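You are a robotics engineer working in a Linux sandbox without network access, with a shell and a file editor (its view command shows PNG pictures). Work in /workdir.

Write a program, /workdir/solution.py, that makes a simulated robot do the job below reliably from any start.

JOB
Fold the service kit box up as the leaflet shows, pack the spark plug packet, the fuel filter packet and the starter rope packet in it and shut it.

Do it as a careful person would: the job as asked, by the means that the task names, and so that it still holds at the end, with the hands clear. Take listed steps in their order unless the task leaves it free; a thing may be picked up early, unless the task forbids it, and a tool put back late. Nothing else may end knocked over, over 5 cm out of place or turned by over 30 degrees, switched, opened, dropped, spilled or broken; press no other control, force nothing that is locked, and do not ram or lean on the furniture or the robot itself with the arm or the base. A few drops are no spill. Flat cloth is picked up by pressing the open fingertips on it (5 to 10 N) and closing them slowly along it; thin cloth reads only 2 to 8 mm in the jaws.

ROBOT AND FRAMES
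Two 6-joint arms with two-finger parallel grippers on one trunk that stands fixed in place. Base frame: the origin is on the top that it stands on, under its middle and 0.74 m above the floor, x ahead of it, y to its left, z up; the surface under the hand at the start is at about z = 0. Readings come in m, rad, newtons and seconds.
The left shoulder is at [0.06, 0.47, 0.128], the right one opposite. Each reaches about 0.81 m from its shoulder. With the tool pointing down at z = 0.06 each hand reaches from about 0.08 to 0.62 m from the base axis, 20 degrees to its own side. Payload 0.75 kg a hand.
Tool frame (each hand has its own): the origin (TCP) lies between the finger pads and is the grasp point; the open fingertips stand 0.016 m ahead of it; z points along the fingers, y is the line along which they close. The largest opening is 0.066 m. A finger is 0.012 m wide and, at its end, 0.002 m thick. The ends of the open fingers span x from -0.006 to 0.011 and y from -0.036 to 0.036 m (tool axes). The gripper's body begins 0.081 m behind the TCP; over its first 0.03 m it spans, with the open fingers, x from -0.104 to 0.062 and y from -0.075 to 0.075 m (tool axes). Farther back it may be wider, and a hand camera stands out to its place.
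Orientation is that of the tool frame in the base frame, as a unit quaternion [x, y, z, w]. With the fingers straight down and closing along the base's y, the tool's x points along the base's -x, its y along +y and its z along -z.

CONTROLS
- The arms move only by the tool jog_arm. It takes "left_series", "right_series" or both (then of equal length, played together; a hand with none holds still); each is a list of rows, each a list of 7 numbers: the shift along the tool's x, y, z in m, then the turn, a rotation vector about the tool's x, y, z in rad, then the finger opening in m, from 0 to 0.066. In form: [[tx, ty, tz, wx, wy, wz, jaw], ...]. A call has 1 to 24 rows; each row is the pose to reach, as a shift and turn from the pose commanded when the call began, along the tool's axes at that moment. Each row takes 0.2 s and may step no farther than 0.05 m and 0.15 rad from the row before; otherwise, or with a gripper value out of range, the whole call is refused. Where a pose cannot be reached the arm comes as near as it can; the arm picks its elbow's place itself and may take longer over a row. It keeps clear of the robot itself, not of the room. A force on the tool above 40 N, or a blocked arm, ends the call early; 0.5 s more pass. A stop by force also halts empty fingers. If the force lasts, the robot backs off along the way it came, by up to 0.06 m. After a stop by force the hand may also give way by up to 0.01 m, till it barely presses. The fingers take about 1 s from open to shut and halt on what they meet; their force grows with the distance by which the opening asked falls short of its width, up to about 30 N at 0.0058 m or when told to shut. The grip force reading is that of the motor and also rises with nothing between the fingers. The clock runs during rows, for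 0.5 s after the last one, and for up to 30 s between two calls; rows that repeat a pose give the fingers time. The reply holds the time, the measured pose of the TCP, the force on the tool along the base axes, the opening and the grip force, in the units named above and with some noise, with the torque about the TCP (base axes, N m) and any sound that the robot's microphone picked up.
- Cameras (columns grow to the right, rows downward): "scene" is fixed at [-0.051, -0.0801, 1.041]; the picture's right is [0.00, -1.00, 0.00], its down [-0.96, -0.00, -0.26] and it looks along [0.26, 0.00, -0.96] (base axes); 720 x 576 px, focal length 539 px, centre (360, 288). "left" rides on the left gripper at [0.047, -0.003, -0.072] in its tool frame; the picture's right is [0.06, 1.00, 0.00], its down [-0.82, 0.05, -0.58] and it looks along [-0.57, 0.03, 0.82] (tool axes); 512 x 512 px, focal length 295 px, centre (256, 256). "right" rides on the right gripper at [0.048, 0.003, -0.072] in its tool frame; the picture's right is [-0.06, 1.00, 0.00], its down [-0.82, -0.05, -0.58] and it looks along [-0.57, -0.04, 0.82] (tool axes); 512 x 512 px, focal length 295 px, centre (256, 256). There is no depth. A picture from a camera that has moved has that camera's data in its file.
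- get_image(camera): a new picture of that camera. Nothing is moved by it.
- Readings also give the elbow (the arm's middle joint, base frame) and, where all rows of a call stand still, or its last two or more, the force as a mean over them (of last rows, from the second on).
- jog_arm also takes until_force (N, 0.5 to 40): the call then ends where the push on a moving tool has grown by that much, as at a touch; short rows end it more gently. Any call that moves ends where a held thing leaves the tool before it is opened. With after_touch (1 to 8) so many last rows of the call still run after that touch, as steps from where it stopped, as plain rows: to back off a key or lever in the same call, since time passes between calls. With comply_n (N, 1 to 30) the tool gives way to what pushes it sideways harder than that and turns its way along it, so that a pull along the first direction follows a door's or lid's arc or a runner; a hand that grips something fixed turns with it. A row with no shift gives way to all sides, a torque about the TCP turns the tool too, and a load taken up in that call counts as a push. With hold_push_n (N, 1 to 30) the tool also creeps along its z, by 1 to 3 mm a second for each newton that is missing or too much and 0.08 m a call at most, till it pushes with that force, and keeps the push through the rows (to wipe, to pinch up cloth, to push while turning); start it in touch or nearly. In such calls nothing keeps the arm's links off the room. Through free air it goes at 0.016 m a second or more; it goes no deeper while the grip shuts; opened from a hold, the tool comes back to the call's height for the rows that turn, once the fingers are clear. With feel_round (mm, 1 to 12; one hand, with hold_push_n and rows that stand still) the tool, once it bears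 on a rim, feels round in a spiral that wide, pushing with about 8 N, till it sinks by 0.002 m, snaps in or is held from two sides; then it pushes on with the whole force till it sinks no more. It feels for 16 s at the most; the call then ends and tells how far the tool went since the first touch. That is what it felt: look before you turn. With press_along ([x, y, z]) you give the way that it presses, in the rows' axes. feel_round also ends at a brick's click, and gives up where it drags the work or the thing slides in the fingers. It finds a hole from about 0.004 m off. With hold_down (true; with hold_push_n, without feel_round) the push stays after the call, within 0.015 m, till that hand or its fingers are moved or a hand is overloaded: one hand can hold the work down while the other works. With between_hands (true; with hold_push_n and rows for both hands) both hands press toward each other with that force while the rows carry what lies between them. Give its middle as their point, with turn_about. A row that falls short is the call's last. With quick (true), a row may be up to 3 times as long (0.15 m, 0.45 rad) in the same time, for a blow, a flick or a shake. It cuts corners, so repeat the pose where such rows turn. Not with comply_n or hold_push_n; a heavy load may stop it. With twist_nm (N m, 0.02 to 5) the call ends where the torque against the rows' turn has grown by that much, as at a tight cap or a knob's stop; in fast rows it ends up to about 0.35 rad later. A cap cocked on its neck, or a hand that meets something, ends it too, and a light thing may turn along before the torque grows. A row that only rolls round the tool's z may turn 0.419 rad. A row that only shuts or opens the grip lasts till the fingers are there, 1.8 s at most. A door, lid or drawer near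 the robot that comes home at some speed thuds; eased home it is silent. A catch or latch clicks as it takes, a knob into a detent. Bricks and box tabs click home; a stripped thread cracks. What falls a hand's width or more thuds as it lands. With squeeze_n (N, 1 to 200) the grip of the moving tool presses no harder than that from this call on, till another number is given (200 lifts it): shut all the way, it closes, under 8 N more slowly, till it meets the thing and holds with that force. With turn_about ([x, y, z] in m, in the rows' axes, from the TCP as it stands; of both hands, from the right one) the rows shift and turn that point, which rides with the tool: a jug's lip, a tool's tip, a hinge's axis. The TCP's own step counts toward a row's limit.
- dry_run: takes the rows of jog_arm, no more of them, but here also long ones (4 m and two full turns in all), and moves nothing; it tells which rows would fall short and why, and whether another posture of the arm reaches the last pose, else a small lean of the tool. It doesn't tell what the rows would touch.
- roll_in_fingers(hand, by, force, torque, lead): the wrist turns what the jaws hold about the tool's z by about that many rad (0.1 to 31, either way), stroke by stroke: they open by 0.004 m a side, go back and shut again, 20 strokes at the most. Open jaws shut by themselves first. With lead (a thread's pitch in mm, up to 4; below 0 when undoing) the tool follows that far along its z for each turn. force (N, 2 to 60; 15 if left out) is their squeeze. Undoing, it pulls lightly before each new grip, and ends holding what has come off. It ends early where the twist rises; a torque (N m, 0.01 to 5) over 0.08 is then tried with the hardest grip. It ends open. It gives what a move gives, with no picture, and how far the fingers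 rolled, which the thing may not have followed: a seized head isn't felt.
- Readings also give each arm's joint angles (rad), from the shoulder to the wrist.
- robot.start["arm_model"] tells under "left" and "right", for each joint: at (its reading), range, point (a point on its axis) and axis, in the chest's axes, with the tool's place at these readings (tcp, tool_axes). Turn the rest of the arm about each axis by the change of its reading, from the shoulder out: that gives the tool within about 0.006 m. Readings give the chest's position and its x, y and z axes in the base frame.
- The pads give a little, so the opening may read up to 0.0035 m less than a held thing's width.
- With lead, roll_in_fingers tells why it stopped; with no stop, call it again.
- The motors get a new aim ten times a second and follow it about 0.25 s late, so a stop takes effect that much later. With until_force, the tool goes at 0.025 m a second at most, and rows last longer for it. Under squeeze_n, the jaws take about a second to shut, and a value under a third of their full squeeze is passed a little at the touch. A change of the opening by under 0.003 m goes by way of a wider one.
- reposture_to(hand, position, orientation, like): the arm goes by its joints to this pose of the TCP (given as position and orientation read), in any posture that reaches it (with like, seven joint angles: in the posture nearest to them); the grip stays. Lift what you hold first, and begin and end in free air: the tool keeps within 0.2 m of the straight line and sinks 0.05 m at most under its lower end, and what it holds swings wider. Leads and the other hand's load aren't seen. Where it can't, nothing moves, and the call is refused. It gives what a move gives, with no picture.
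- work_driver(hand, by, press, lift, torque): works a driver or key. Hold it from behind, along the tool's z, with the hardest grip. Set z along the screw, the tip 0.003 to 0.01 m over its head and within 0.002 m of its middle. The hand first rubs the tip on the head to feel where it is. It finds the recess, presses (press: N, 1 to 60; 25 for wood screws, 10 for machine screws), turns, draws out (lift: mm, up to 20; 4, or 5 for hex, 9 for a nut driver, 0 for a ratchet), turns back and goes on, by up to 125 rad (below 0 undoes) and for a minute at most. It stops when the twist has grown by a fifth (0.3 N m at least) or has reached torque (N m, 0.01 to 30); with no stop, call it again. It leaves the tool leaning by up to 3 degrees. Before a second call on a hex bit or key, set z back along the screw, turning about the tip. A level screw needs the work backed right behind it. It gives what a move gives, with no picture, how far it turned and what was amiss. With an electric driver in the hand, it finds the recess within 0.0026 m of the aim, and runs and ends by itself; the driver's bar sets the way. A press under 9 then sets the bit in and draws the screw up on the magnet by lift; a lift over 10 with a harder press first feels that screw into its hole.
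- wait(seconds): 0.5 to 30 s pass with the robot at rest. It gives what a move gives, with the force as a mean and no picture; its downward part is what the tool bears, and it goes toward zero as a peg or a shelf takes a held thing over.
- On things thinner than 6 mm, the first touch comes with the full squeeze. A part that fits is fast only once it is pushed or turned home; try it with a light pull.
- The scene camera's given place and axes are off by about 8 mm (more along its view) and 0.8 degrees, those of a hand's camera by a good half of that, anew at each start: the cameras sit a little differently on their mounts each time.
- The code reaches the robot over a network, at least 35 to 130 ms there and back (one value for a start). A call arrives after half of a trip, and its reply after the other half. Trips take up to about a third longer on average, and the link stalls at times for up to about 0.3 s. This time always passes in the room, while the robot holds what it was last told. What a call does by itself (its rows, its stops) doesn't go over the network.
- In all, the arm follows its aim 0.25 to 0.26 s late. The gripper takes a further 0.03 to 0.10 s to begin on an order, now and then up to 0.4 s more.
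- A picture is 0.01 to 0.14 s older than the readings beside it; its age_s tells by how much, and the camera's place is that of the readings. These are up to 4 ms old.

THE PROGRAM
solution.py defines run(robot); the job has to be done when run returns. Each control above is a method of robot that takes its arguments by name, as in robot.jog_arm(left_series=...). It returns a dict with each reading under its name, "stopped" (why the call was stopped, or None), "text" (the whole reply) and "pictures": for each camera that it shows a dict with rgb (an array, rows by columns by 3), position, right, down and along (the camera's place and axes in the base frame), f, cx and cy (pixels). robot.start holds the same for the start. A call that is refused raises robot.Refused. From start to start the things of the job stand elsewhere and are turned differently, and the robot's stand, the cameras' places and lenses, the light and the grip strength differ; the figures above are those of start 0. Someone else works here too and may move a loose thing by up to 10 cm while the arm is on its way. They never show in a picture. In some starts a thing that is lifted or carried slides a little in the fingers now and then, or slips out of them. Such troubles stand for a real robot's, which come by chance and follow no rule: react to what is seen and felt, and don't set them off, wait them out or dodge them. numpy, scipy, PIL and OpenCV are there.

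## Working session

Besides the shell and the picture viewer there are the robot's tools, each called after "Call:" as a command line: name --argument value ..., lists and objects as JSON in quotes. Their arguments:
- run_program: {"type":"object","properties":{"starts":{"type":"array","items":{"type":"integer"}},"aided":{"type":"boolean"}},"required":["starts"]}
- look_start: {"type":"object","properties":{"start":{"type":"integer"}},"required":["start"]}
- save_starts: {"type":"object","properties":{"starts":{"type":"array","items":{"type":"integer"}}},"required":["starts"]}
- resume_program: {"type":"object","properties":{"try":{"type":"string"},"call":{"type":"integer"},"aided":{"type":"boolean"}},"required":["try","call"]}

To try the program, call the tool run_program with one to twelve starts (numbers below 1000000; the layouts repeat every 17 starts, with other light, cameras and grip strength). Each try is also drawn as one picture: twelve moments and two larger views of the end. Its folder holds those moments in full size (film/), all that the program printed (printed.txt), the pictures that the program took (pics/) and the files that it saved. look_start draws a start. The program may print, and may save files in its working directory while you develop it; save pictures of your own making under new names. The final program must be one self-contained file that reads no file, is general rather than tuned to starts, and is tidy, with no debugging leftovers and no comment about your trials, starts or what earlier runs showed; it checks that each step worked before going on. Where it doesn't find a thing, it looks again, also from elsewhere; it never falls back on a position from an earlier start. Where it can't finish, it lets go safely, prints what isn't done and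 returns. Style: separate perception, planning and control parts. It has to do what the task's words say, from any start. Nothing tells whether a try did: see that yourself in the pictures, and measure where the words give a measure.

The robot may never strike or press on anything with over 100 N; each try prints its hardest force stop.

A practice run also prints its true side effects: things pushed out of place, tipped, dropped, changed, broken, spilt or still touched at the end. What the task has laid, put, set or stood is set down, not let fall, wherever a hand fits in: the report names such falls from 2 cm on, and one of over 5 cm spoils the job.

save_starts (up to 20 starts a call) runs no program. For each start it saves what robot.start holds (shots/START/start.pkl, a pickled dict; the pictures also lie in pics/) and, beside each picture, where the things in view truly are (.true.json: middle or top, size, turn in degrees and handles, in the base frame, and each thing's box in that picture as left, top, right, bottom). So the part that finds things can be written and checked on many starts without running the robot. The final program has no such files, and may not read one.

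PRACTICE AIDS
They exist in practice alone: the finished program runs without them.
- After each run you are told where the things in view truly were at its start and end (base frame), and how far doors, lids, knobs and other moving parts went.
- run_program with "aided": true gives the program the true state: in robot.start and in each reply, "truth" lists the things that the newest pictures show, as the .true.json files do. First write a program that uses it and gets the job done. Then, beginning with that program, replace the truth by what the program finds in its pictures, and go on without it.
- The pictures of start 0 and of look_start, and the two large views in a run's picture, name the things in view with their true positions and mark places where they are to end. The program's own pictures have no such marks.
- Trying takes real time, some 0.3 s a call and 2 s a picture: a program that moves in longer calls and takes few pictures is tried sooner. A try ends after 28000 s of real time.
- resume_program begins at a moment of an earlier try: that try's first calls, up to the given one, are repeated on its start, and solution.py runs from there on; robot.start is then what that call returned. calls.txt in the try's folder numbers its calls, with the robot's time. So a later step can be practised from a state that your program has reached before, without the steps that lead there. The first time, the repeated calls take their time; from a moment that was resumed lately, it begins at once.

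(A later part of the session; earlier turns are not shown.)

```bash
cd /workdir; cat src/30_strokes.py
```

```text
# ======================================================================================
# Planning: strokes, the tool paths that fold the carton (all in the carton's frame)
# ======================================================================================

Stroke = namedtuple("Stroke", "legs cost")       # legs: {name: waypoints}, in the order of play
Hold = namedtuple("Hold", "pose cost margin")     # how the other hand presses the carton down meanwhile, with shut fingers
# shapes: the fold angles on the way, last the angles at rest
Step = namedtuple("Step", "kind panel strokes holds shapes touched")

TILTS = ((0, 0), (18, 0.1), (-18, 0.1), (33, 0.25), (-33, 0.25))      # sideways tilt of the tool in degrees, and its cost
FRONT = ("front wall", "wall top", "inner wall")
SIDES = {"left": -1, "right": 1}


def placed(T, waypoints):
    return [Waypoint(T @ point.pose, point.jaw, T[:3, :3] @ point.force) for point in waypoints]


def leaning(inward, lean, roll, tilt):
    """Tool axes that close along inward, lean back from it and tilt to the side; roll says which finger is inside."""
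    return tool_axes(rotation(inward * tilt) @ (inward * np.sin(lean) - EZ * np.cos(lean)), roll * inward)


def tip_drop(axes):
    """How far the lowest corner of a fingertip lies under the middle of its inner edge."""
    return 0.005 * abs(axes[2, 0]) + 0.002 * abs(axes[2, 1])


def front_angles(wall, rolled):
    """Fold angles from those, in degrees, of the front wall and of the two creases above it together."""
    return {"front wall": wall * DEG, **folded("inner wall", rolled * DEG)}


def at_rest(angles, folds):
    return {**angles, **{name: max(angles[name], rest_after(fold)) for name, fold in folds.items()}}


def folding_force(angles, folds, point):
    """The force at point that holds the creases at these folds."""
    levers, moments = [], []
    for name, fold in folds.items():
        T = panel_pose({**angles, **folds}, name)
        levers.append(np.cross(T[:3, :3] @ HINGE_AXES[name], point - transform(T, PANELS[name].hinge)))
        ears = np.interp(fold, [132 * DEG, 150 * DEG], [0, 0.2]) * name.endswith("side")      # they bear on the floor
        moments.append(crease_moment(name, fold, angles[name]) + ears)
    return np.linalg.lstsq(np.array(levers), np.array(moments), rcond=0.25)[0]


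def lift_stroke(name, hinge, length, end, roll, tilt):
    """Lift a panel off the table by friction: the outer fingertip is pushed against its edge and rises."""
    out, jaw = PANELS[name].outward, 0.036
    axes = leaning(-out, 14 * DEG, roll, tilt)

    def at(radius, angle=0.0, height=0.0, push=0.0, down=0.0):
        spoke = out * np.cos(angle) + EZ * np.sin(angle)
        point = hinge * [1, 1, 0] + radius * spoke + (height + tip_drop(axes)) * EZ
        force = np.cross(HINGE_AXES[name], spoke) * crease_moment(name, angle, 0) / length - push * spoke - down * EZ
        return Waypoint(tool_at(point, axes, fingertip(-roll, jaw)), jaw, force)

    clear, touching, push = length + 0.004, length - 0.002, max(13, 2.2 * crease_moment(name, end, 0) / length)
    return {"hover": [at(length + 0.012, height=0.035)._replace(jaw=JAW_OPEN)],
            "reach": [at(length + 0.008, height=0.006), at(clear), at(clear, down=4), at(clear, push=4, down=3),
                      at(touching, push=5, down=3), at(touching, push=push, down=2)],
            "work": [at(touching, angle, push=push) for angle in np.r_[np.array([1, 2.5, 4, 6]) * DEG, np.arange(8 * DEG, end, 2.5 * DEG)]],
            "leave": [at(length + 0.012, 0.8 * end), at(length + 0.012, 0.8 * end, 0.03)]}


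def behind(angles, folds, name, edge, depth, lean):
    """Where a leaning fingertip is that bears on a panel's outer face, that deep below the point edge."""
    overhang = max(0.0, np.pi / 2 - lean - sum(folds.values()))
    point = edge - depth * (PANELS[name].outward * np.cos(overhang) + EZ * np.sin(overhang))
    point = transform(panel_pose({**angles, **folds}, name), point)
    return np.r_[point[:2], max(point[2], 0.003)]


def fold_stroke(angles, name, edge, schedule, lean, roll, tilt):
    """Fold a lifted panel through the schedule of folds, with the outer finger behind the point edge."""
    out, depth, narrow = PANELS[name].outward, 0.011, 0.03
    axes = leaning(-out, lean, roll, tilt)

    def tip(folds):
        return behind(angles, folds, name, edge, depth, lean)

    def at(point, jaw, force=NO_FORCE):
        return Waypoint(tool_at(point + (tip_drop(axes) - 0.001) * EZ, axes, fingertip(-roll, jaw)), jaw, force)

    first, last = tip({part: angles[part] for part in schedule[0]}), tip(schedule[-1])
    fold = [at(tip(folds), np.interp(sum(folds.values()), [50 * DEG, 100 * DEG], [JAW_OPEN, narrow]),
               folding_force(angles, folds, tip(folds))) for folds in schedule]
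    back = [at(tip(folds), narrow) for folds in schedule[::-2] if sum(folds.values()) > 0.56 * sum(schedule[-1].values())]
    clear = np.r_[first[:2], max(last[2] + 0.03, 0.075)]
    return {"hover": [at(first + 0.02 * out + 0.045 * EZ, JAW_OPEN)],
            "reach": [at(first + 0.016 * out + 0.004 * EZ, JAW_OPEN), at(first + 0.004 * out, JAW_OPEN)],
            "work": fold,
            "back": back,
            "leave": [at(clear, max(narrow, 0.04)), at(clear + 0.01 * out + 0.02 * EZ, JAW_OPEN)]}


def ear_stroke(angles, name, roll, tilt):
    """Pinch an ear from above, turn it about its crease well past square, and let it spring back."""
    ear, side = PANELS[name], PANELS[name].parent
    up = PANELS[side].outward
    grasp = ear.hinge * [0, 1, 1] + up * (HALF_WIDTH + 0.028) + 0.046 * ear.outward

    def at(side_angle, ear_angle, jaw, back=0.0):
        T = panel_pose({**angles, side: side_angle, name: ear_angle}, name)
        axes = tool_axes(rotation(EZ * tilt) @ -up, roll * EZ)
        return Waypoint(T @ tool_at(grasp + back * up, axes), jaw)

    start, stand, square, end = angles[name], angles[side], 90 * DEG, (172 if angles["inner wall"] > 60 * DEG else 165) * DEG
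    return {"hover": [at(stand, start, JAW_OPEN, 0.05)],
            "reach": [at(stand, start, 0.04)],
            "work": [at(np.interp(k, [0, 4], [stand, square]), e, 0.0) for k, e in enumerate(np.linspace(start, end, 14))],
            "back": [at(square, e, 0.0) for e in np.linspace(end, 95 * DEG, 6)[1:]],
            "leave": [at(square, 90 * DEG, 0.025), at(square, 90 * DEG, 0.025, 0.05)]}


def raise_stroke(angles, wing, end, first_slant, roll):
    """Pinch a wing and swing the lid and the back wall up by it. The wing may pivot between the pads;
    the slant is that of the tool towards the flap."""
    grasp = np.array([PANELS[wing].outward[0] * (WING_HINGE + 0.027), 0.167, CARD / 2])

    def at(wall, slant, jaw, back=0.0):
        lid = panel_pose({**angles, "back wall": wall}, "lid")
        axes = tool_axes(-EZ * np.cos(slant) - EY * np.sin(slant), roll * EX)
        point = transform(turn_about(PANELS[wing].hinge, angles[wing] * HINGE_AXES[wing]), grasp)
        return Waypoint(lid @ pose(point - back * axes[:, 2], axes), jaw)

    start, rest, last_slant = angles["back wall"], rest_after(end) + 6 * DEG, 43 * DEG
    walls = np.linspace(start, end, 13)
    slants = np.minimum(first_slant + walls - start, last_slant)
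    freed = np.interp(rest, walls, slants)
    return {"hover": [at(start, first_slant, JAW_OPEN, 0.06)],
            "reach": [at(start, first_slant, 0.03, 0.03), at(start, first_slant, 0.03)],
            "work": [at(wall, slant, 0.0) for wall, slant in zip(walls, slants)],
            "back": [at(wall, slant, 0.0) for wall, slant in zip(walls[::-1], slants[::-1]) if wall > rest] + [at(rest, freed, 0.0)],
            "leave": [at(rest, freed, 0.02), at(rest, freed, 0.02, 0.06)]}


def roll_stroke(angles, x, roll, tilt):
    """Roll the inner wall over with the inner fingertip while the outer one backs the front wall, and pinch it home."""
    contact, backing = np.array([x, -0.1476, 0]), -HALF_DEPTH - CARD / 2

    def at(wall, rolled, lean, forward=0, down=0, away=0.0):
        T = panel_pose({**angles, **front_angles(wall, rolled)}, "inner wall")
        point = transform(T, contact - away * EZ)
        jaw = max(point[1] - backing, 0.04 * (rolled < 110)) / np.cos(lean * DEG)
        return Waypoint(tool_at(point, leaning(EY, lean * DEG, roll, tilt), fingertip(roll, jaw)), jaw - 0.002, np.array([0, forward, -down]))

    wall, rolled = angles["front wall"] / DEG, (angles["wall top"] + angles["inner wall"]) / DEG
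    rising = [at(wall + t * (88 - wall), rolled + t * (max(rolled, 92) - rolled), 32, 4 * t, 5 * t) for t in np.linspace(0, 1, 7)]
    near, tabs_down = at(wall, rolled, 32, away=0.008), at(89, 160, 0)
    # the tabs catch on the floor, and get past it only when the pinched wall is drawn upwards
    return {"hover": [Waypoint(pose([0, -0.02, 0.035]) @ near.pose, JAW_OPEN)],
            "reach": [near],
            "work": rising + [at(*state) for state in ((88, 110, 22, 5, 8), (88, 125, 13, 4, 9), (88, 140, 6, 3, 8), (89, 155, 0, 2, 6))],
            "tuck": [Waypoint(tabs_down.pose, 0.0, np.array([0, -0.4, 1]) * pull) for pull in (0, 0, 3, 6, 6, 9, 12, 12, 12, 12)],
            "leave": [Waypoint(at(90, 180, 0).pose, jaw) for jaw in (0.0, 0.03)] + [Waypoint(raised(tabs_down.pose, 0.065), 0.03)]}


def latch_stroke(x, roll, tilt):
    """Press on top of the rolled front wall till its tabs sink into the slots."""
    axes = leaning(EY, 0, roll, tilt)
    T = tool_at([x, -0.057, RIM + 0.001 + tip_drop(axes)], axes)
    return {"hover": [Waypoint(raised(T, 0.06), JAW_OPEN)],
            "reach": [Waypoint(raised(T, 0.02), 0.0), Waypoint(raised(T, 0.004), 0.0)],
            "work": [Waypoint(T, 0.0, -push * EZ) for push in (0, 6, 12, 17, 22, 26, 26, 26)],
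            "leave": [Waypoint(T, 0.0), Waypoint(raised(T, 0.05), 0.04)]}


def shut_stroke(angles, x, roll, tilt):
    """Bring the lid over with the outer finger, tuck the flap in with the inner one, and press the lid down."""
    ridge, rest = np.array([x, FLAP_HINGE, -0.002]), angles["flap"] / DEG

    def waypoint(point, lean, jaw, force):
        axes = leaning(-EY, lean, roll, tilt)
        return Waypoint(tool_at(point + tip_drop(axes) * EZ, axes, fingertip(-roll, jaw)), jaw, force)

    def pushing(wall, lid, lean, away=0.0):
        folds = {"back wall": wall * DEG, "lid": lid * DEG}
        point, crease = behind(angles, folds, "lid", ridge, 0.026, lean), "back wall" if wall < 90 else "lid"
        return waypoint(point + away * EY, lean, JAW_OPEN, 0.6 * folding_force({**angles, **folds, crease: angles[crease]}, {crease: folds[crease]}, point))

    def straddling(wall, lid, flap, back, down, push=0.0, slack=0.0):
        """One fingertip on the lid, back mm from the ridge, and one on the flap, down mm from it."""
        shape = {**angles, "back wall": wall * DEG, "lid": lid * DEG, "flap": flap * DEG}
        outer = transform(panel_pose(shape, "lid"), ridge - back / 1000 * EY)
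        inner = transform(panel_pose(shape, "flap"), ridge * [1, 1, 0] + down / 1000 * EY)
        force = 0.6 * folding_force({**shape, "lid": 0.0}, {"lid": lid * DEG}, outer) + push * EY
        span = inner - outer
        return waypoint(outer, np.arctan2(span[2], -span[1]), min(np.linalg.norm(span) + slack, JAW_OPEN), force)

    wall, lid = angles["back wall"] / DEG, min(angles["lid"] / DEG + 6, 45)
    lean = 20 * DEG
    near, down = pushing(wall, angles["lid"] / DEG, lean, 0.022), waypoint(np.array([x, -0.022, RIM + 0.001]), 4 * DEG, 0.05, -7 * EZ)
    return {"hover": [Waypoint(withdrawn(near.pose, 0.085), JAW_OPEN)],
            "reach": [near._replace(force=NO_FORCE)],
            "work": [pushing(a, lid, lean) for a in np.linspace(wall, 91, 7)] + [pushing(91, a, lean) for a in np.linspace(lid, 50, 6)[1:]],
            "tuck": ([straddling(90 - 6 * t, 50 + 12 * t, rest + t * (116 - rest), 26 + 12 * t, 26 + 5 * t, 4 * t) for t in np.linspace(0, 1, 5)]
                     + [straddling(84, 70, 116, 38, 30, 4), straddling(84, 76, 114, 38, 28, 4), straddling(85, 81, 106, 38, 18, 3)]),
            "home": [straddling(87, 85, 90, 36, 7, 0, 0.008), down, down],
            "leave": [down._replace(force=NO_FORCE), Waypoint(raised(down.pose, 0.02), JAW_OPEN), Waypoint(raised(down.pose, 0.09), JAW_OPEN)]}


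def pointing_down(bearing, lean, quarter_turns):
    return rotation(bearing * DEG * EZ) @ rotation((180 + lean) * DEG * EY) @ rotation(quarter_turns * np.pi / 2 * EZ)


def flat_holds(xs, ys):
    """Ways to press the fingertips on level card, at a grid of points given in mm."""
    holds = []
    for lean, spacing in ((0, 360), (22, 45), (38, 30), (52, 30)):
        for bearing, roll in itertools.product(range(0, 360, spacing), range(4)):
            axes = pointing_down(bearing, lean, roll)
            corner = TIP - np.sign(axes[2].round(2)) * [0.005, 0.002, 0]
            holds += [Hold(tool_at([x / 1000, y / 1000, CARD], axes, corner), lean / 400, 0.004) for x in xs for y in ys]
    return holds


def wall_holds():
    """Ways to press the fingertips on an end of the front wall, with their edge level across its top."""
    holds = []
    for s, turn, lean, roll in itertools.product((-1, 1), (-20, 0, 20, 38), (35, 48, 60), (1, -1)):
        inward = rotation(-s * turn * DEG * EZ) @ (-s * EX)
        point = np.array([s * 0.086, -0.0575, RIM]) + 0.002 * rotation(np.cross(inward, EZ) * lean * DEG) @ inward
        holds.append(Hold(tool_at(point, leaning(inward, lean * DEG, roll, 0)), lean / 600 + abs(turn) / 300, 0.004))
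    return holds


def _flap_site(name):
    """Hinge point, length, places along the edge to work at, and hold points for a panel that starts on the table."""
    if name == "inner wall":
        return np.array([0, -0.112, 0]), 0.0488, (0, -0.022, 0.022), flat_holds((-45, 0, 45), (-10, 25))
    hinge, s = PANELS[name].hinge, PANELS[name].outward[0]
    if name == "flap":
        return hinge, 0.0402, (0, -0.045, 0.045), flat_holds((-70, -35, 0, 35, 70), (168,))
    if name.endswith("wing"):
        return hinge + 0.015 * EY, 0.0395, (0,), flat_holds((0, -35 * s, -65 * s), (140, 190))
    return hinge, 0.0474, (0, -0.03, 0.03), flat_holds((-10 * s, -45 * s), (-35, 0, 35))


def lift_step(angles, name):
    hinge, length, places, holds = _flap_site(name)
    end = (46 if name in ("inner wall", "flap") else 40) * DEG
    folds = front_angles(0, end / DEG) if name == "inner wall" else {name: end}
    strokes = [Stroke(lift_stroke(name, hinge + along * HINGE_AXES[name], length, end, roll, tilt * DEG), cost + abs(along))
               for along in places for roll in (1, -1) for tilt, cost in TILTS]
    return Step("lift", name, strokes, holds, [angles, {**angles, **folds}, at_rest(angles, folds)], family(name) | set(folds))


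def fold_step(angles, name):
    (hinge, length, places, holds), out = _flap_site(name), PANELS[name].outward
    if name == "inner wall":
        wall, rolled = angles["front wall"] / DEG, (angles["wall top"] + angles["inner wall"]) / DEG
        schedule = [front_angles(max(wall, a), max(rolled, b)) for a, b in
                    [(0, 0)] + [(a, 22) for a in range(10, 91, 10)] + [(91, b) for b in (36, 50, 64, 78, 92, 104)]]
    else:
        end = {"side": 162, "wing": 170, "flap": 102}[name[-4:]]
        schedule = [{name: a} for a in np.linspace(angles[name], end * DEG, 13)]
    edge = hinge * [1, 1, 0] + length * out
    strokes = [Stroke(fold_stroke(angles, name, edge + along * HINGE_AXES[name], schedule, lean * DEG, roll, tilt * DEG),
                      cost + abs(along) + (lean - 32) / 200)
               for along in places for lean in (32, 45) for roll in (1, -1) for tilt, cost in TILTS[:3]]
    shapes = [{**angles, **folds} for folds in schedule[::3]] + [at_rest(angles, schedule[-1])]
    if name.endswith("side"):      # the floor sets the ears back
        shapes[-1].update({ear: -35 * DEG for ear in family(name) - {name}})
    return Step("fold", name, strokes, holds, shapes, family(name) | set(schedule[0]))


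def ear_step(angles, name):
    s, side = PANELS[PANELS[name].parent].outward[0], PANELS[name].parent
    holds = flat_holds((-10 * s, -45 * s), (-30, 0, 30)) + flat_holds((-50, 0, 50), [88, 140, 190] + [-135, -88] * int(angles["front wall"] < 3 * DEG))
    strokes = [Stroke(ear_stroke(angles, name, roll, tilt * DEG), cost) for roll in (1, -1) for tilt, cost in TILTS]
    shapes = [{**angles, name: a} for a in np.r_[np.linspace(angles[name], 165 * DEG, 6), 84 * DEG]]
    return Step("pinch", name, strokes, holds, shapes, {name, side})


def raise_step(angles, name):
    end = 86 * DEG
    strokes = [Stroke(raise_stroke(angles, side + " wing", end, slant * DEG, roll), (43 - slant) / 300)
               for side in SIDES for slant in (43, 15, -10) for roll in (1, -1)]
    shapes = [{**angles, name: a} for a in np.r_[np.linspace(angles[name], end, 6), rest_after(end)]]
    return Step("pinch", name, strokes, flat_holds((-40, -15, 15, 40), (0, 15, 30)), shapes, family(name))


def roll_step(angles, name):
    strokes = [Stroke(roll_stroke(angles, x, roll, tilt * DEG), cost + abs(x))
               for x in (0, -0.015, 0.015) for roll in (1, -1) for tilt, cost in TILTS]
    shapes = [angles] + [{**angles, **front_angles(wall, rolled)} for wall, rolled in ((66, 72), (88, 92), (88, 140), (90, 180))]
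    shapes.append({**angles, **front_angles(90, 180), **{part: 88 * DEG for part in PANELS if part.endswith(("side", "front ear"))}})
    return Step("roll", name, strokes, flat_holds((-50, -20, 20, 50), (10, 25)), shapes,
                set(FRONT) | {"left front ear", "right front ear"})


def latch_step(angles, name):
    strokes = [Stroke(latch_stroke(x, roll, tilt * DEG), cost + abs(x)) for x in (0, -0.04, 0.04) for roll in (1, -1) for tilt, cost in TILTS]
    return Step("latch", name, strokes, flat_holds((-50, -20, 20, 50), (10, 25, 140)), [angles, {**angles, **front_angles(90, 180)}],
                set(FRONT) | {"left front ear", "right front ear"})


def shut_step(angles, name):
    strokes = [Stroke(shut_stroke(angles, x, roll, tilt * DEG), cost + abs(x))
               for x in (0, -0.025, 0.025) for roll in (1, -1) for tilt, cost in TILTS]
    shapes = [angles, {**angles, "back wall": angles["back wall"] / 2 + 45 * DEG}]
    shapes += [{**angles, "back wall": 90 * DEG, "lid": max(a * DEG, angles["lid"])} for a in (0, 22, 45, 90)]
    shapes[-1:-1] = [{**shapes[-1], "lid": 62 * DEG}]
    shapes[-1]["flap"] = 88 * DEG
    return Step("shut", name, strokes, wall_holds(), shapes, family("back wall"))


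Handle = namedtuple("Handle", "hover grip pinch cost")


def handles(angles):
    """Ways to slide the carton: both fingertips pressed on a small flat panel, or a pinch on a side wall."""
    found, lid_flat = [], angles["back wall"] + angles["lid"] < 3 * DEG
    for side, s in SIDES.items():
        spots = [((0.107, -0.087), 0), ((0.107, 0.086), 0)] if abs(angles[side + " side"]) < 3 * DEG else []
        spots += [((0.122, 0.177), 0.3)] if lid_flat and angles[side + " wing"] < 3 * DEG else []
        for ((x, y), cost), roll, (tilt, extra) in itertools.product(spots, (1, -1), TILTS):
            axes = leaning(EY, 0, roll, tilt * DEG)
            T = tool_at([s * x, y, CARD + tip_drop(axes)], axes)
            found.append(Handle(Waypoint(raised(T, 0.04), JAW_OPEN), Waypoint(T, 0.044, -14 * EZ), False, cost + extra))
        for y, roll, (tilt, extra) in itertools.product((0, -0.025, 0.025) * int(angles[side + " side"] > 55 * DEG), (1, -1), TILTS):
            wall = panel_pose(angles, side + " side")
            axes = tool_axes(rotation(EZ * tilt * DEG) @ (-s * EX), roll * EZ)
            hover, grip = (wall @ tool_at([s * (HALF_WIDTH + height), y, CARD / 2], axes) for height in (0.08, 0.025))
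            found.append(Handle(Waypoint(hover, 0.045), Waypoint(grip, 0.03), True, extra + 4 * abs(y)))
    return found


def grasps(size):
    """Tool poses that take a packet, in its own frame, each with the width between the pads and a cost."""
    poses, widths, costs = [], [], []
    for closing, width, extra in ((EY, size[1], 0), (EX, size[0], 0.25))[:1 + (size[0] < 0.058)]:
        for roll, lean, (skew, cost) in itertools.product((1, -1), (0, 16, -16, 32, -32, 46, -46), ((0, 0), (14, 0.3), (-14, 0.3))):
            axes = rotation(skew * DEG * EZ) @ leaning(closing, 0, roll, lean * DEG)
            poses.append(tool_at([0, 0, 0.004 + tip_drop(axes) - 0.007 * axes[2, 2]], axes, TIP - 0.007 * EZ))
            widths.append(width)
            costs.append(extra + cost + abs(lean) / 150)
    return np.array(poses), np.array(widths), np.array(costs)


def slots(name):
    """Poses for a packet in the carton, and their costs: side by side, and clear of the front, where the flap swings in."""
    best = {"starter rope": -0.006, "fuel filter": 0.048, "spark plug": -0.056}[name]
    places = np.array([(x, 0.005, yaw) for x in (best, best - 0.006, best + 0.006, -0.056, -0.028, 0, 0.028, 0.056) for yaw in (np.pi / 2, -np.pi / 2)])
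    return pose(CARD * EZ) @ table_pose(*places.T), np.minimum(10 * np.abs(places[:, 0] - best), 0.5)


def in_carton(packet):
    """Whether a packet, placed in the carton's frame, lies on the floor and out of the way of the wings and the flap."""
    x, y, _ = transform(table_pose(*packet.place), cuboid_corners(packet.size)).T
    return np.abs(x).max() < 0.084 and y.min() > -0.044 and y.max() < 0.058


def next_moves(angles, tries, latched):
    """The steps, as maker and panel, of which any may come next; none once the carton is ready to be packed.
    tries counts the steps made so far, and latched tells that the front's tabs are home."""
    degrees = {name: fold_of(angles, name) / DEG for name in PANELS}
    front_ears, back_ears = ([side + end for side in SIDES] for end in (" front ear", " back ear"))

    def creasing(names, good, bearable):
        return [(lift_step if degrees[name] < 5 else fold_step, name) for name in names
                if degrees[name] < (good if tries[fold_step, name] < 3 else bearable)]

    def turning_in(names, good, bearable):
        return [(ear_step, name) for name in names if degrees[name] < (good if tries[ear_step, name] < 2 + 2 * latched else bearable)]

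    wall, rolled = degrees["front wall"], degrees["inner wall"]
    if wall > 82 and rolled > 168:
        if not latched and tries[latch_step, "inner wall"] < 3:
            return [(latch_step, "inner wall")]
        return (turning_in(back_ears, 83, 77) + creasing([side + " wing" for side in SIDES], 86, 80) + creasing(["flap"], 40, 30)
                or [(raise_step, "back wall")] * bool(degrees["back wall"] < 25))
    sides = [side + " side" for side in SIDES if max(degrees[side + " front ear"], degrees[side + " back ear"]) < 40]
    return (creasing(sides, 80, 70) or turning_in(front_ears + back_ears, 76 if wall < 20 else 60, 60)
            or [(lift_step if wall + rolled < 5 else fold_step if min(wall, rolled) < 25 else roll_step, "inner wall")])


def scans_after(step):
    """The panels to measure after a step, parents first, each with the range in which its fold may lie."""
    ranges = {step.panel: (-50 if step.panel.endswith("ear") else -3, 100 if step.panel in ("back wall", "lid") else 115)}
    if step.panel == "inner wall":
        ranges = {"front wall": (-3, 97), "inner wall": (-3, 184)}
    if step.kind == "fold" and step.panel.endswith("side"):
        ranges.update({ear: (-60, 25) for ear in sorted(family(step.panel) - {step.panel})})
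    return {name: np.array(limits) * DEG for name, limits in ranges.items()}
```

```bash
cd /workdir; cat src/40_planner.py
```

```text
# ======================================================================================
# Planning: who does a stroke from where, and how the arms and the carton get there
# ======================================================================================


class Room:
    """What stands on the table besides the carton."""

    # upright cylinders (x, y, radius, height): the camera mast, and each arm's column and foot plate
    MAST = [(0, 0, 0.048, 0.04), (-0.005, 0, 0.033, 1.0)]
    BASES = [(0.06, y, r, h) for y in (-0.47, 0.47) for r, h in ((0.075, 0.17), (0.115, 0.025))]

    def __init__(self):
        self.leaflet, self.trinkets, self.packets = None, [], {}

    def clearance(self, balls, bases=True):
        """Least gap between each group of balls (..., n, 4) and all that must stay untouched."""
        x, y, z, radius = np.moveaxis(balls, -1, 0)
        gaps = np.ones(x.shape)
        for cx, cy, r, height in self.MAST + self.BASES * bases + [(*place, 0.025, 0.025) for place in self.trinkets]:
            gaps = np.minimum(gaps, np.maximum(np.hypot(x - cx, y - cy) - r, z - height))
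        for packet in self.packets.values():
            beyond = np.abs(transform(inverse(table_pose(*packet.place)), balls[..., :3])) - np.array(packet.size) * [0.5, 0.5, 1]
            gaps = np.minimum(gaps, beyond.max(-1))
        if self.leaflet is None:
            return (gaps - radius).min(-1)
        (width, depth, height), local = LEAFLET, transform(inverse(table_pose(*self.leaflet)), balls[..., :3])
        face = np.maximum((z * LEAFLET_LEAN - (local[..., 1] + depth / 2) * height) / np.hypot(LEAFLET_LEAN, height),
                          np.maximum(z - height, local[..., 1] - depth / 2))
        end = np.abs(local[..., 0]) - width / 2
        gaps = np.minimum(gaps, np.where((face > 0) & (end > 0), np.hypot(face, end), np.maximum(face, end)))
        return (gaps - radius).min(-1)


Keys = namedtuple("Keys", "poses jaws forces stages held")


def key_poses(legs, last):
    """A few waypoints that stand for a whole stroke, each with the number of the carton's shape at that moment
    and whether the other hand is holding then."""
    keys, held = [], True
    for name, leg in legs.items():
        if name == "back":      # retraces the work
            continue
        stages = np.linspace(*{"work": (0, last - 1), "tuck": (last, last), "home": (last, last), "leave": (last, last)}.get(name, (0, 0)), len(leg))
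        for point, stage in zip(leg, stages):
            move = point.pose - keys[-1][0] if keys else np.ones((4, 4))
            if (point is leg[-1] or np.linalg.norm(move[:3, 3]) > 0.028 or np.abs(move[:3, :3]).max() > 0.45
                    or np.linalg.norm(point.force - keys[-1][2]) > 7):
                keys.append((*point, round(stage), held))
    return Keys(*(np.array(column) for column in zip(*keys)))


def as_commanded(balls, forces):
    """A working gripper's balls (keys, n, 4), and the same about as they lie towards the holding one in the
    commanded poses, which is where the robot checks them."""
    shift = forces * [0.0018, 0.0018, 0.0008] + 0.025 * EZ
    return np.concatenate([balls, balls + lifted(shift, 0.0)[:, None]]).reshape(-1, 4)


def gap_between_arms(hand, joints, jaws, forces, holder):
    """Least gap between a working arm and the holding arm with the joint angles holder, as they are and as commanded."""
    other = OTHER[hand]
    gaps = [gap_between(arm_balls(hand, joints, jaws), arm_balls(other, holder, 0.0)).min() + 0.005]
    for q, jaw, force in zip(joints, jaws, forces):
        gaps.append(gap_between(arm_balls(hand, q + joint_yield(hand, q, force), jaw),
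                                arm_balls(other, holder + joint_yield(other, holder, bracing(force)), 0.0)))
    return min(gaps) - 0.005


Stance = namedtuple("Stance", "score hand stroke hold")
HOVER = 0.04


class Choices:
    """A step's strokes and holds, rated as far as that does not depend on where the carton lies.
    Ratings are 1 with all the wanted margins and 0 where something touches or a joint is at its limit."""

    def __init__(self, step):
        self.step = step
        shapes = [carton_balls(shape) for shape in step.shapes]
        card = np.vstack(shapes[:-1])
        card = card[np.unique(np.round(card[:, :3] / 0.006), axis=0, return_index=True)[1]]
        bystanders = carton_balls(step.shapes[0], set(PANELS) - step.touched)
        self.keys = [key_poses(stroke.legs, len(shapes) - 1) for stroke in step.strokes]
        swept = [gripper_balls(keys.poses, keys.jaws) for keys in self.keys]
        self.stroke_costs = np.array([stroke.cost for stroke in step.strokes])
        self.stroke_ratings = np.array([min(self.off_table(path).min(), gap_between(path[:, ABOVE_TIPS], bystanders).min() + 0.004,
                                            *(gap_between(balls[ABOVE_FINGERS], shapes[stage]) for balls, stage in zip(path, keys.stages)))
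                                        for path, keys in zip(swept, self.keys)]) / 0.008
        holds, costs, margins = (np.array(column) for column in zip(*step.holds))
        balls = gripper_balls(holds, np.zeros(len(holds)))
        ratings = np.minimum(self.off_table(balls), gap_between(balls[:, ABOVE_TIPS], card) - margins) / 0.008
        keep = ratings >= min(0.3, ratings.max())
        self.holds, self.hold_costs, self.hold_ratings = holds[keep], costs[keep], ratings[keep]
        self.pair_ratings = np.array([np.minimum(gap_between(balls[keep], as_commanded(path[keys.held], keys.forces[keys.held])) / 0.02,
                                                 self._steadiness(keys)) for path, keys in zip(swept, self.keys)])

    def _steadiness(self, keys):
        """Rating of each hold by the moment with which the stroke would spin the carton about it."""
        levers = (keys.poses @ np.r_[TIP, 1])[:, None, :3] - (self.holds @ np.r_[TIP, 1])[:, :3]
        return (0.95 - np.abs(np.cross(levers, keys.forces[:, None])[keys.held, :, 2]).max(0)) / 0.55

    @staticmethod
    def off_table(balls):
        return (balls[..., ABOVE_FINGERS, 2] - balls[..., ABOVE_FINGERS, 3]).min(-1) - CARD


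class Planner:
    PARKED = {hand: tool_at([0.25, 0.47 * s, 0.19], tool_axes(-EZ, EY)) for hand, s in (("left", 1), ("right", -1))}
    GRID = np.arange(0.06, 0.421, 0.02), np.arange(-0.32, 0.141, 0.02), np.arange(-180, 180, 10) * DEG
    JOINT_STEP = np.array([0.07, 0.07, 0.08, 0.11, 0.11, 0.13])
    VIEWS = [pointing_down(bearing, lean, roll) for lean, bearings in ((0, (0, 30, 60)), (20, range(0, 360, 60)), (36, range(0, 360, 45)),
                                                                       (50, range(0, 360, 30))) for bearing in bearings for roll in range(4)]

    def __init__(self, room, estimator):
        self.room, self.estimator = room, estimator
        self.places = np.stack(np.meshgrid(*self.GRID, indexing="ij"), -1).reshape(-1, 3)

    def reach(self, hand, poses, jaws, forces=None):
        """Rating of each path of tool poses (..., n, 4, 4) by joint limits, by the forces to exert and by the room."""
        q = solve_joints(hand, poses)
        ratings = joint_margin(q - self.estimator.offsets(hand)).min(-1) / 0.2
        if q.shape[-2] > 1:
            ratings[np.abs(np.diff(q, axis=-2)).max((-1, -2)) > 2.5] = -1
        # with the elbow nearly straight or nearly shut, the joints' friction reads as so much force that little is left to work with
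        ratings = np.minimum(ratings, np.interp(q[..., 2] - ELBOW_SET, np.array([10, 55, 125, 155]) * DEG, [0, 1, 1, 0]).min(-1))
        good = ratings > 0
        if good.any() and forces is not None and forces.any():
            ratings[good] = np.minimum(ratings[good], (42 - push_reading(hand, q[good], forces[good]).max(-1)) / 10)
        if good.any():
            balls = arm_balls(hand, q[good], np.broadcast_to(jaws, q.shape[:-1])[good])
            ratings[good] = np.minimum(ratings[good], self.room.clearance(balls).min(-1) / 0.02)
        return np.minimum(ratings, 1)

    def _scores(self, choices, cartons, hand):
        """Scores by carton pose, stroke and hold, with this hand doing the stroke."""
        strokes = np.stack([self.reach(hand, cartons[:, None] @ keys.poses, keys.jaws, keys.forces @ np.swapaxes(cartons[:, :3, :3], 1, 2))
                            if rating > 0 else -np.ones(len(cartons)) for keys, rating in zip(choices.keys, choices.stroke_ratings)], 1)
        strokes = np.minimum(strokes, choices.stroke_ratings)
        holds, useful = -np.ones((len(cartons), len(choices.holds))), strokes.max(1) > 0
        holds[useful] = self.reach(OTHER[hand], (cartons[useful, None] @ choices.holds)[:, :, None], 0.0)
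        ratings = np.minimum(np.minimum(strokes[:, :, None], choices.pair_ratings), np.minimum(holds, choices.hold_ratings)[:, None])
        return ratings - choices.stroke_costs[:, None] - choices.hold_costs

    def survey(self, choices, places):
        """The best score of a step at each of these places of the carton, before the arms are checked against each other."""
        if not len(places):
            return np.zeros(0)
        parts = np.array_split(table_pose(*places.T), 1 + len(places) // 25)
        return np.concatenate([np.max([self._scores(choices, part, hand).max((1, 2)) for hand in HANDS], 0) for part in parts])

    def stance(self, choices, carton, held=None, failures=0):
        """The best hand, stroke and hold for a step; held is the hand and hold already in place, which is liked.
        After failures, others that are nearly as good get their turn."""
        best, card = Stance(-1, None, None, None), carton_balls(choices.step.shapes[0], table=carton)
        for hand in HANDS:
            scores = self._scores(choices, carton[None], hand)[0]
            scores += 0.15 * min(failures, 2) * np.random.default_rng(failures).uniform(-1, 1, (len(scores), 1)) * (scores > 0.2)
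            if held and held[0] == OTHER[hand]:
                scores[:, np.abs(choices.holds - held[1]).max((1, 2)) < 1e-6] += 0.1
            for index in np.argsort(-scores, axis=None)[:200]:
                i, j = np.unravel_index(index, scores.shape)
                if scores[i, j] <= max(best.score, 0):
                    break
                poses, jaws, forces = (part[choices.keys[i].held] for part in choices.keys[i][:3])
                holder = solve_joints(OTHER[hand], carton @ choices.holds[j])
                gap = gap_between_arms(hand, solve_joints(hand, carton @ poses), jaws, forces @ carton[:3, :3].T, holder)
                score = min(scores[i, j], gap / 0.02)
                if score > max(best.score, 0) and self._way_in(hand, carton @ poses[0], np.vstack([arm_balls(OTHER[hand], holder, 0.0), card])):
                    best = Stance(score, hand, choices.step.strokes[i], choices.holds[j])
        return best

    def _way_in(self, hand, T, obstacles):
        ends = solve_joints(hand, np.array([self.PARKED[hand], T]))
        return self.transit(hand, *ends, [JAW_OPEN], obstacles, patience=0) is not None

    # ---- sliding the carton ----

    def carton_clearance(self, angles, places):
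        """Gap between the carton and the room at each place; flat card may lie under an arm's foot plate."""
        rim = carton_rim(angles)
        rim = rim[np.unique(np.round(rim / [0.03, 0.03, 1]), axis=0, return_index=True)[1]]
        standing, gaps = rim[:, 2] > 2 * CARD, []
        for part in np.array_split(table_pose(*places.T), 1 + len(places) // 1000):
            balls = balls_of(rim @ np.swapaxes(part[:, :3, :3], 1, 2) + part[:, None, :3, 3], 0.006)
            gap = self.room.clearance(balls, bases=False)
            gaps.append(np.minimum(gap, self.room.clearance(balls[:, standing])) if standing.any() else gap)
        return np.concatenate(gaps)

    @staticmethod
    def effort(move):
        return np.linalg.norm(move * [1, 1, 0.2], axis=-1)

    def slides(self, angles, start):
        """Cost of sliding the carton from start to each of self.places, their clearances, and each one's predecessor."""
        shape, gaps = tuple(len(axis) for axis in self.GRID), self.carton_clearance(angles, self.places)
        toll = 1 + np.clip((0.03 - gaps) / 0.015, 0, None) ** 2 + 300 * (gaps < -0.008)
        index, spacing = np.arange(len(gaps)).reshape(shape), np.array([axis[1] - axis[0] for axis in self.GRID])
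        padded, links = np.pad(np.pad(index, [(0, 0), (0, 0), (1, 1)], "wrap"), [(1, 1), (1, 1), (0, 0)], constant_values=-1), []
        for move in itertools.product((-1, 0, 1), repeat=3):
            neighbour = padded[tuple(slice(1 + d, 1 + d + n) for d, n in zip(move, shape))]
            a, b = index[neighbour >= 0], neighbour[neighbour >= 0]
            links.append((self.effort(spacing * move) * (toll[a] + toll[b]) / 2, a, b))
        away = self.effort(self.moves(start, self.places))
        near = np.argsort(away)[:10]
        links.append(((away[near] + 1e-4) * toll[near], np.full(len(near), len(gaps)), near))
        costs, a, b = (np.concatenate(part) for part in zip(*links))
        costs, before = csgraph.dijkstra(csr_matrix((costs, (a, b)), (len(gaps) + 1,) * 2), indices=len(gaps), return_predecessors=True)
        return costs[:-1], gaps, before[:-1]

    @staticmethod
    def moves(start, places):
        moves = places - start
        moves[..., 2] = wrap(moves[..., 2])
        return moves

    def route(self, angles, start, goal):
        """Places in small steps along which the carton slides from start to the place numbered goal."""
        before, chain = self.slides(angles, start)[2], [goal]
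        while before[chain[-1]] < len(before):
            chain.append(before[chain[-1]])
        chain = np.vstack([start, self.places[chain[::-1]]])
        chain[:, 2] = np.unwrap(chain[:, 2])
        gaps, route, i = self.carton_clearance(angles, chain), [chain[:1]], 0
        while i < len(chain) - 1:
            for j in range(len(chain) - 1, i, -1):
                line = np.linspace(chain[i], chain[j], 2 + int(self.effort(chain[j] - chain[i]) / 0.012))[1:]
                if j == i + 1 or self.carton_clearance(angles, line).min() > min(gaps[i:j + 1].min() - 0.002, 0.025):
                    break
            route.append(line)
            i = j
        return np.vstack(route)

    def best_place(self, angles, start, groups, shunned, enough):
        """The place from which the most of the coming work can be done. groups yields the tasks in the order in which
        they are due, each task a list of Choices; gives the place's number, or None if none allows a task of the first group."""
        costs, gaps, _ = self.slides(angles, start)
        usable = (gaps > 0.008) & (costs < 8)
        for place in shunned:
            usable &= self.effort(self.moves(place, self.places)) > 0.035
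        candidates = np.flatnonzero(usable)
        draw = np.random.default_rng(len(shunned)).random(len(candidates))
        candidates = candidates[np.argsort(draw * (0.5 + costs[candidates]))[:420]]
        values = -0.9 * np.sqrt(costs[candidates]) + np.minimum(gaps[candidates], 0.04) * 10
        running, first = np.ones(len(candidates), bool), None
        for group in groups:
            places, done = self.places[candidates[running]], []
            for task in group:
                scores = np.ones(len(places))
                for choices in task:
                    alive = scores > enough
                    scores[alive] = np.minimum(scores[alive], self.survey(choices, places[alive]))
                done.append(scores > enough)
                values[running] += np.where(done[-1], 0.7 * scores if first else 2 * np.minimum(scores, 0.9), 0)
            if not first:
                first, values[~np.any(done, 0)] = group, -np.inf
            running[running] = np.all(done, 0)
            if not running.any():
                break
            running &= values >= np.sort(values)[-60:][0]
        for k in np.argsort(-values)[:12]:
            if np.isfinite(values[k]) and any(self.stance(task[0], table_pose(*self.places[candidates[k]])).score > enough for task in first):
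                return candidates[k]
        return None

    def slide_grip(self, angles, route):
        """The hand and handle that take the carton farthest along the route, and the number of its places that they cover."""
        cartons, card, best = table_pose(*route.T), carton_balls(angles), (0, None, None, 0)
        for handle in handles(angles):
            poses = np.array([handle.hover.pose, handle.grip.pose])
            if gap_between(gripper_balls(poses, [handle.grip.jaw] * 2)[:, ABOVE_FINGERS], card).min() < 0.005:
                continue
            for hand in HANDS:
                ratings = np.minimum.accumulate(self.reach(hand, cartons[:, None] @ poses, handle.hover.jaw))
                jumps = np.abs(np.diff(solve_joints(hand, cartons @ poses[1]), axis=0)).max(1) > 1
                count = int(((ratings > 0.2) & (np.r_[0, np.cumsum(jumps)] == 0)).sum())
                value = (count - 1) * (1 + ratings[count - 1] - handle.cost)
                if count > 1 and value > best[0]:
                    best = value, hand, handle, count
        return best[1:]

    # ---- carrying packets ----

    def _grasp_ratings(self, hand, places, poses, jaws, obstacles):
        """Ratings by pose of the packet and by grasp."""
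        tools = places[:, None] @ poses
        ratings = self.reach(hand, np.stack([withdrawn(tools, 0.07), tools, raised(tools, 0.07)], -3), jaws[:, None])
        for k in np.flatnonzero(ratings.max(1) > 0):
            good, near = ratings[k] > 0, obstacles[np.linalg.norm(obstacles[:, :3] - places[k, :3, 3], axis=1) < 0.25]
            balls = gripper_balls(np.stack([tools[k, good], raised(tools[k, good], 0.03)]), np.tile(jaws[good], (2, 1)))
            gaps = np.minimum(gap_between(balls, near).min(0) + 0.004, Choices.off_table(balls[0]))
            ratings[k, good] = np.minimum(ratings[k, good], gaps / 0.01)
        return ratings

    def carry(self, packet, goals, costs, obstacles):
        """The hand, grasp, width and goal with which to carry a packet to one of the goals, or else to a spot from which
        another grasp can; None if there is no way."""
        poses, widths, extra = grasps(packet.size)

        def rated(places, opening):
            ratings = np.array([self._grasp_ratings(hand, places, poses, np.minimum(widths + opening, JAW_OPEN), obstacles) for hand in HANDS])
            return np.where(ratings > 0.15, ratings - extra, -9)

        def free(places):
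            balls = np.array([packet_balls(packet._replace(place=np.zeros(3)), T) for T in places])
            return np.minimum(self.room.clearance(balls), gap_between(balls, obstacles))

        taking = rated(table_pose(*packet.place)[None], 0.02)
        setting = rated(goals, 0.008) - costs[:, None] - 9 * (free(goals) < 0.002)[:, None]
        scores = np.minimum(taking, setting)
        if scores.max() < -1:
            goals = table_pose(*np.array(list(itertools.product(np.arange(0.14, 0.5, 0.08), np.arange(-0.3, 0.4, 0.08), np.arange(8) * np.pi / 4))).T)
            goals = goals[free(goals) > 0.04]
            there = rated(goals, 0.02)
            scores = np.minimum(np.minimum(taking, there), np.minimum(there, setting.max(1, keepdims=True)).max((0, 2))[:, None])
        hand, goal, grasp = np.unravel_index(scores.argmax(), scores.shape)
        return (HANDS[hand], poses[grasp], widths[grasp], goals[goal]) if scores.max() > -1 else None

    # ---- free moves ----

    def viewpoints(self, hand, point, distance, obstacles):
        """Tool poses that point at point from that far, and what it costs to take them."""
        poses = np.array([pose(point - distance * axes[:, 2], axes) for axes in self.VIEWS])
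        gaps = gap_between(arm_balls(hand, solve_joints(hand, poses), JAW_OPEN), obstacles)
        ratings = np.minimum(self.reach(hand, poses[:, None], JAW_OPEN), gaps / 0.03)
        return poses[ratings > 0.45], (2 - ratings + poses[:, 2, 2])[ratings > 0.45]

    def transit(self, hand, start, goal, jaws, obstacles, load=0.0, patience=200):
        """Joint rows from start to goal that keep clear of the room, the table and the obstacles (balls); None if there are none.
        load is the radius of what the hand carries."""
        def above(q, height):
            T = raised(forward(hand, q), height)
            T[:2, 3] += 0.3 * height * unit(SHOULDER[hand][:2] - T[:2, 3])
            up = solve_joints(hand, T)
            up[5] = q[5] + wrap(up[5] - q[5])
            return np.clip(up, JOINT_LOW + 0.1, JOINT_HIGH - 0.1) if height else q

        def rated(corners):
            rows = np.vstack([np.linspace(a, b, 2 + int(np.max(np.abs(b - a) / self.JOINT_STEP)))[1:]
                              for a, b in zip(corners, corners[1:]) if b is not a])
            balls = arm_balls(hand, np.vstack([start, (np.vstack([start, rows[:-1]]) + rows) / 2, rows]), max(jaws))
            gaps = (balls[..., 2] - balls[..., 3]).min(1)
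            balls[:, 2:4, 3] += load
            gaps = np.minimum(gaps, np.minimum(self.room.clearance(balls), gap_between(balls, obstacles)))
            blocked = gaps.min() < min(0.006, gaps[0] - 0.002, gaps[-1] - 0.002)
            return np.inf if blocked else len(rows) + 30 * (np.clip(1 - gaps / 0.028, 0, 1) ** 2).sum(), rows

        heights = (0, 0.05, 0.11, 0.2)
        tries = [rated([start, above(start, a), above(goal, b), goal]) for a, b in itertools.product(heights, heights) if abs(a - b) < 0.12]
        draw, parked = np.random.default_rng(0), solve_joints(hand, self.PARKED[hand])
        while len(tries) < patience and (min(cost for cost, _ in tries) == np.inf or 13 < len(tries) < 40):
            ends = [above(q, draw.choice(heights[:3])) for q in (start, goal)]
            via = draw.dirichlet([1, 1, 1]) @ [*ends, parked] + draw.normal(0, 0.2, 6)
            tries.append(rated([start, ends[0], above(via, 0.01 + 0.2 * draw.random()), ends[1], goal]))
        cost, rows = min(tries, key=lambda found: found[0])
        return rows if cost < np.inf else None
```

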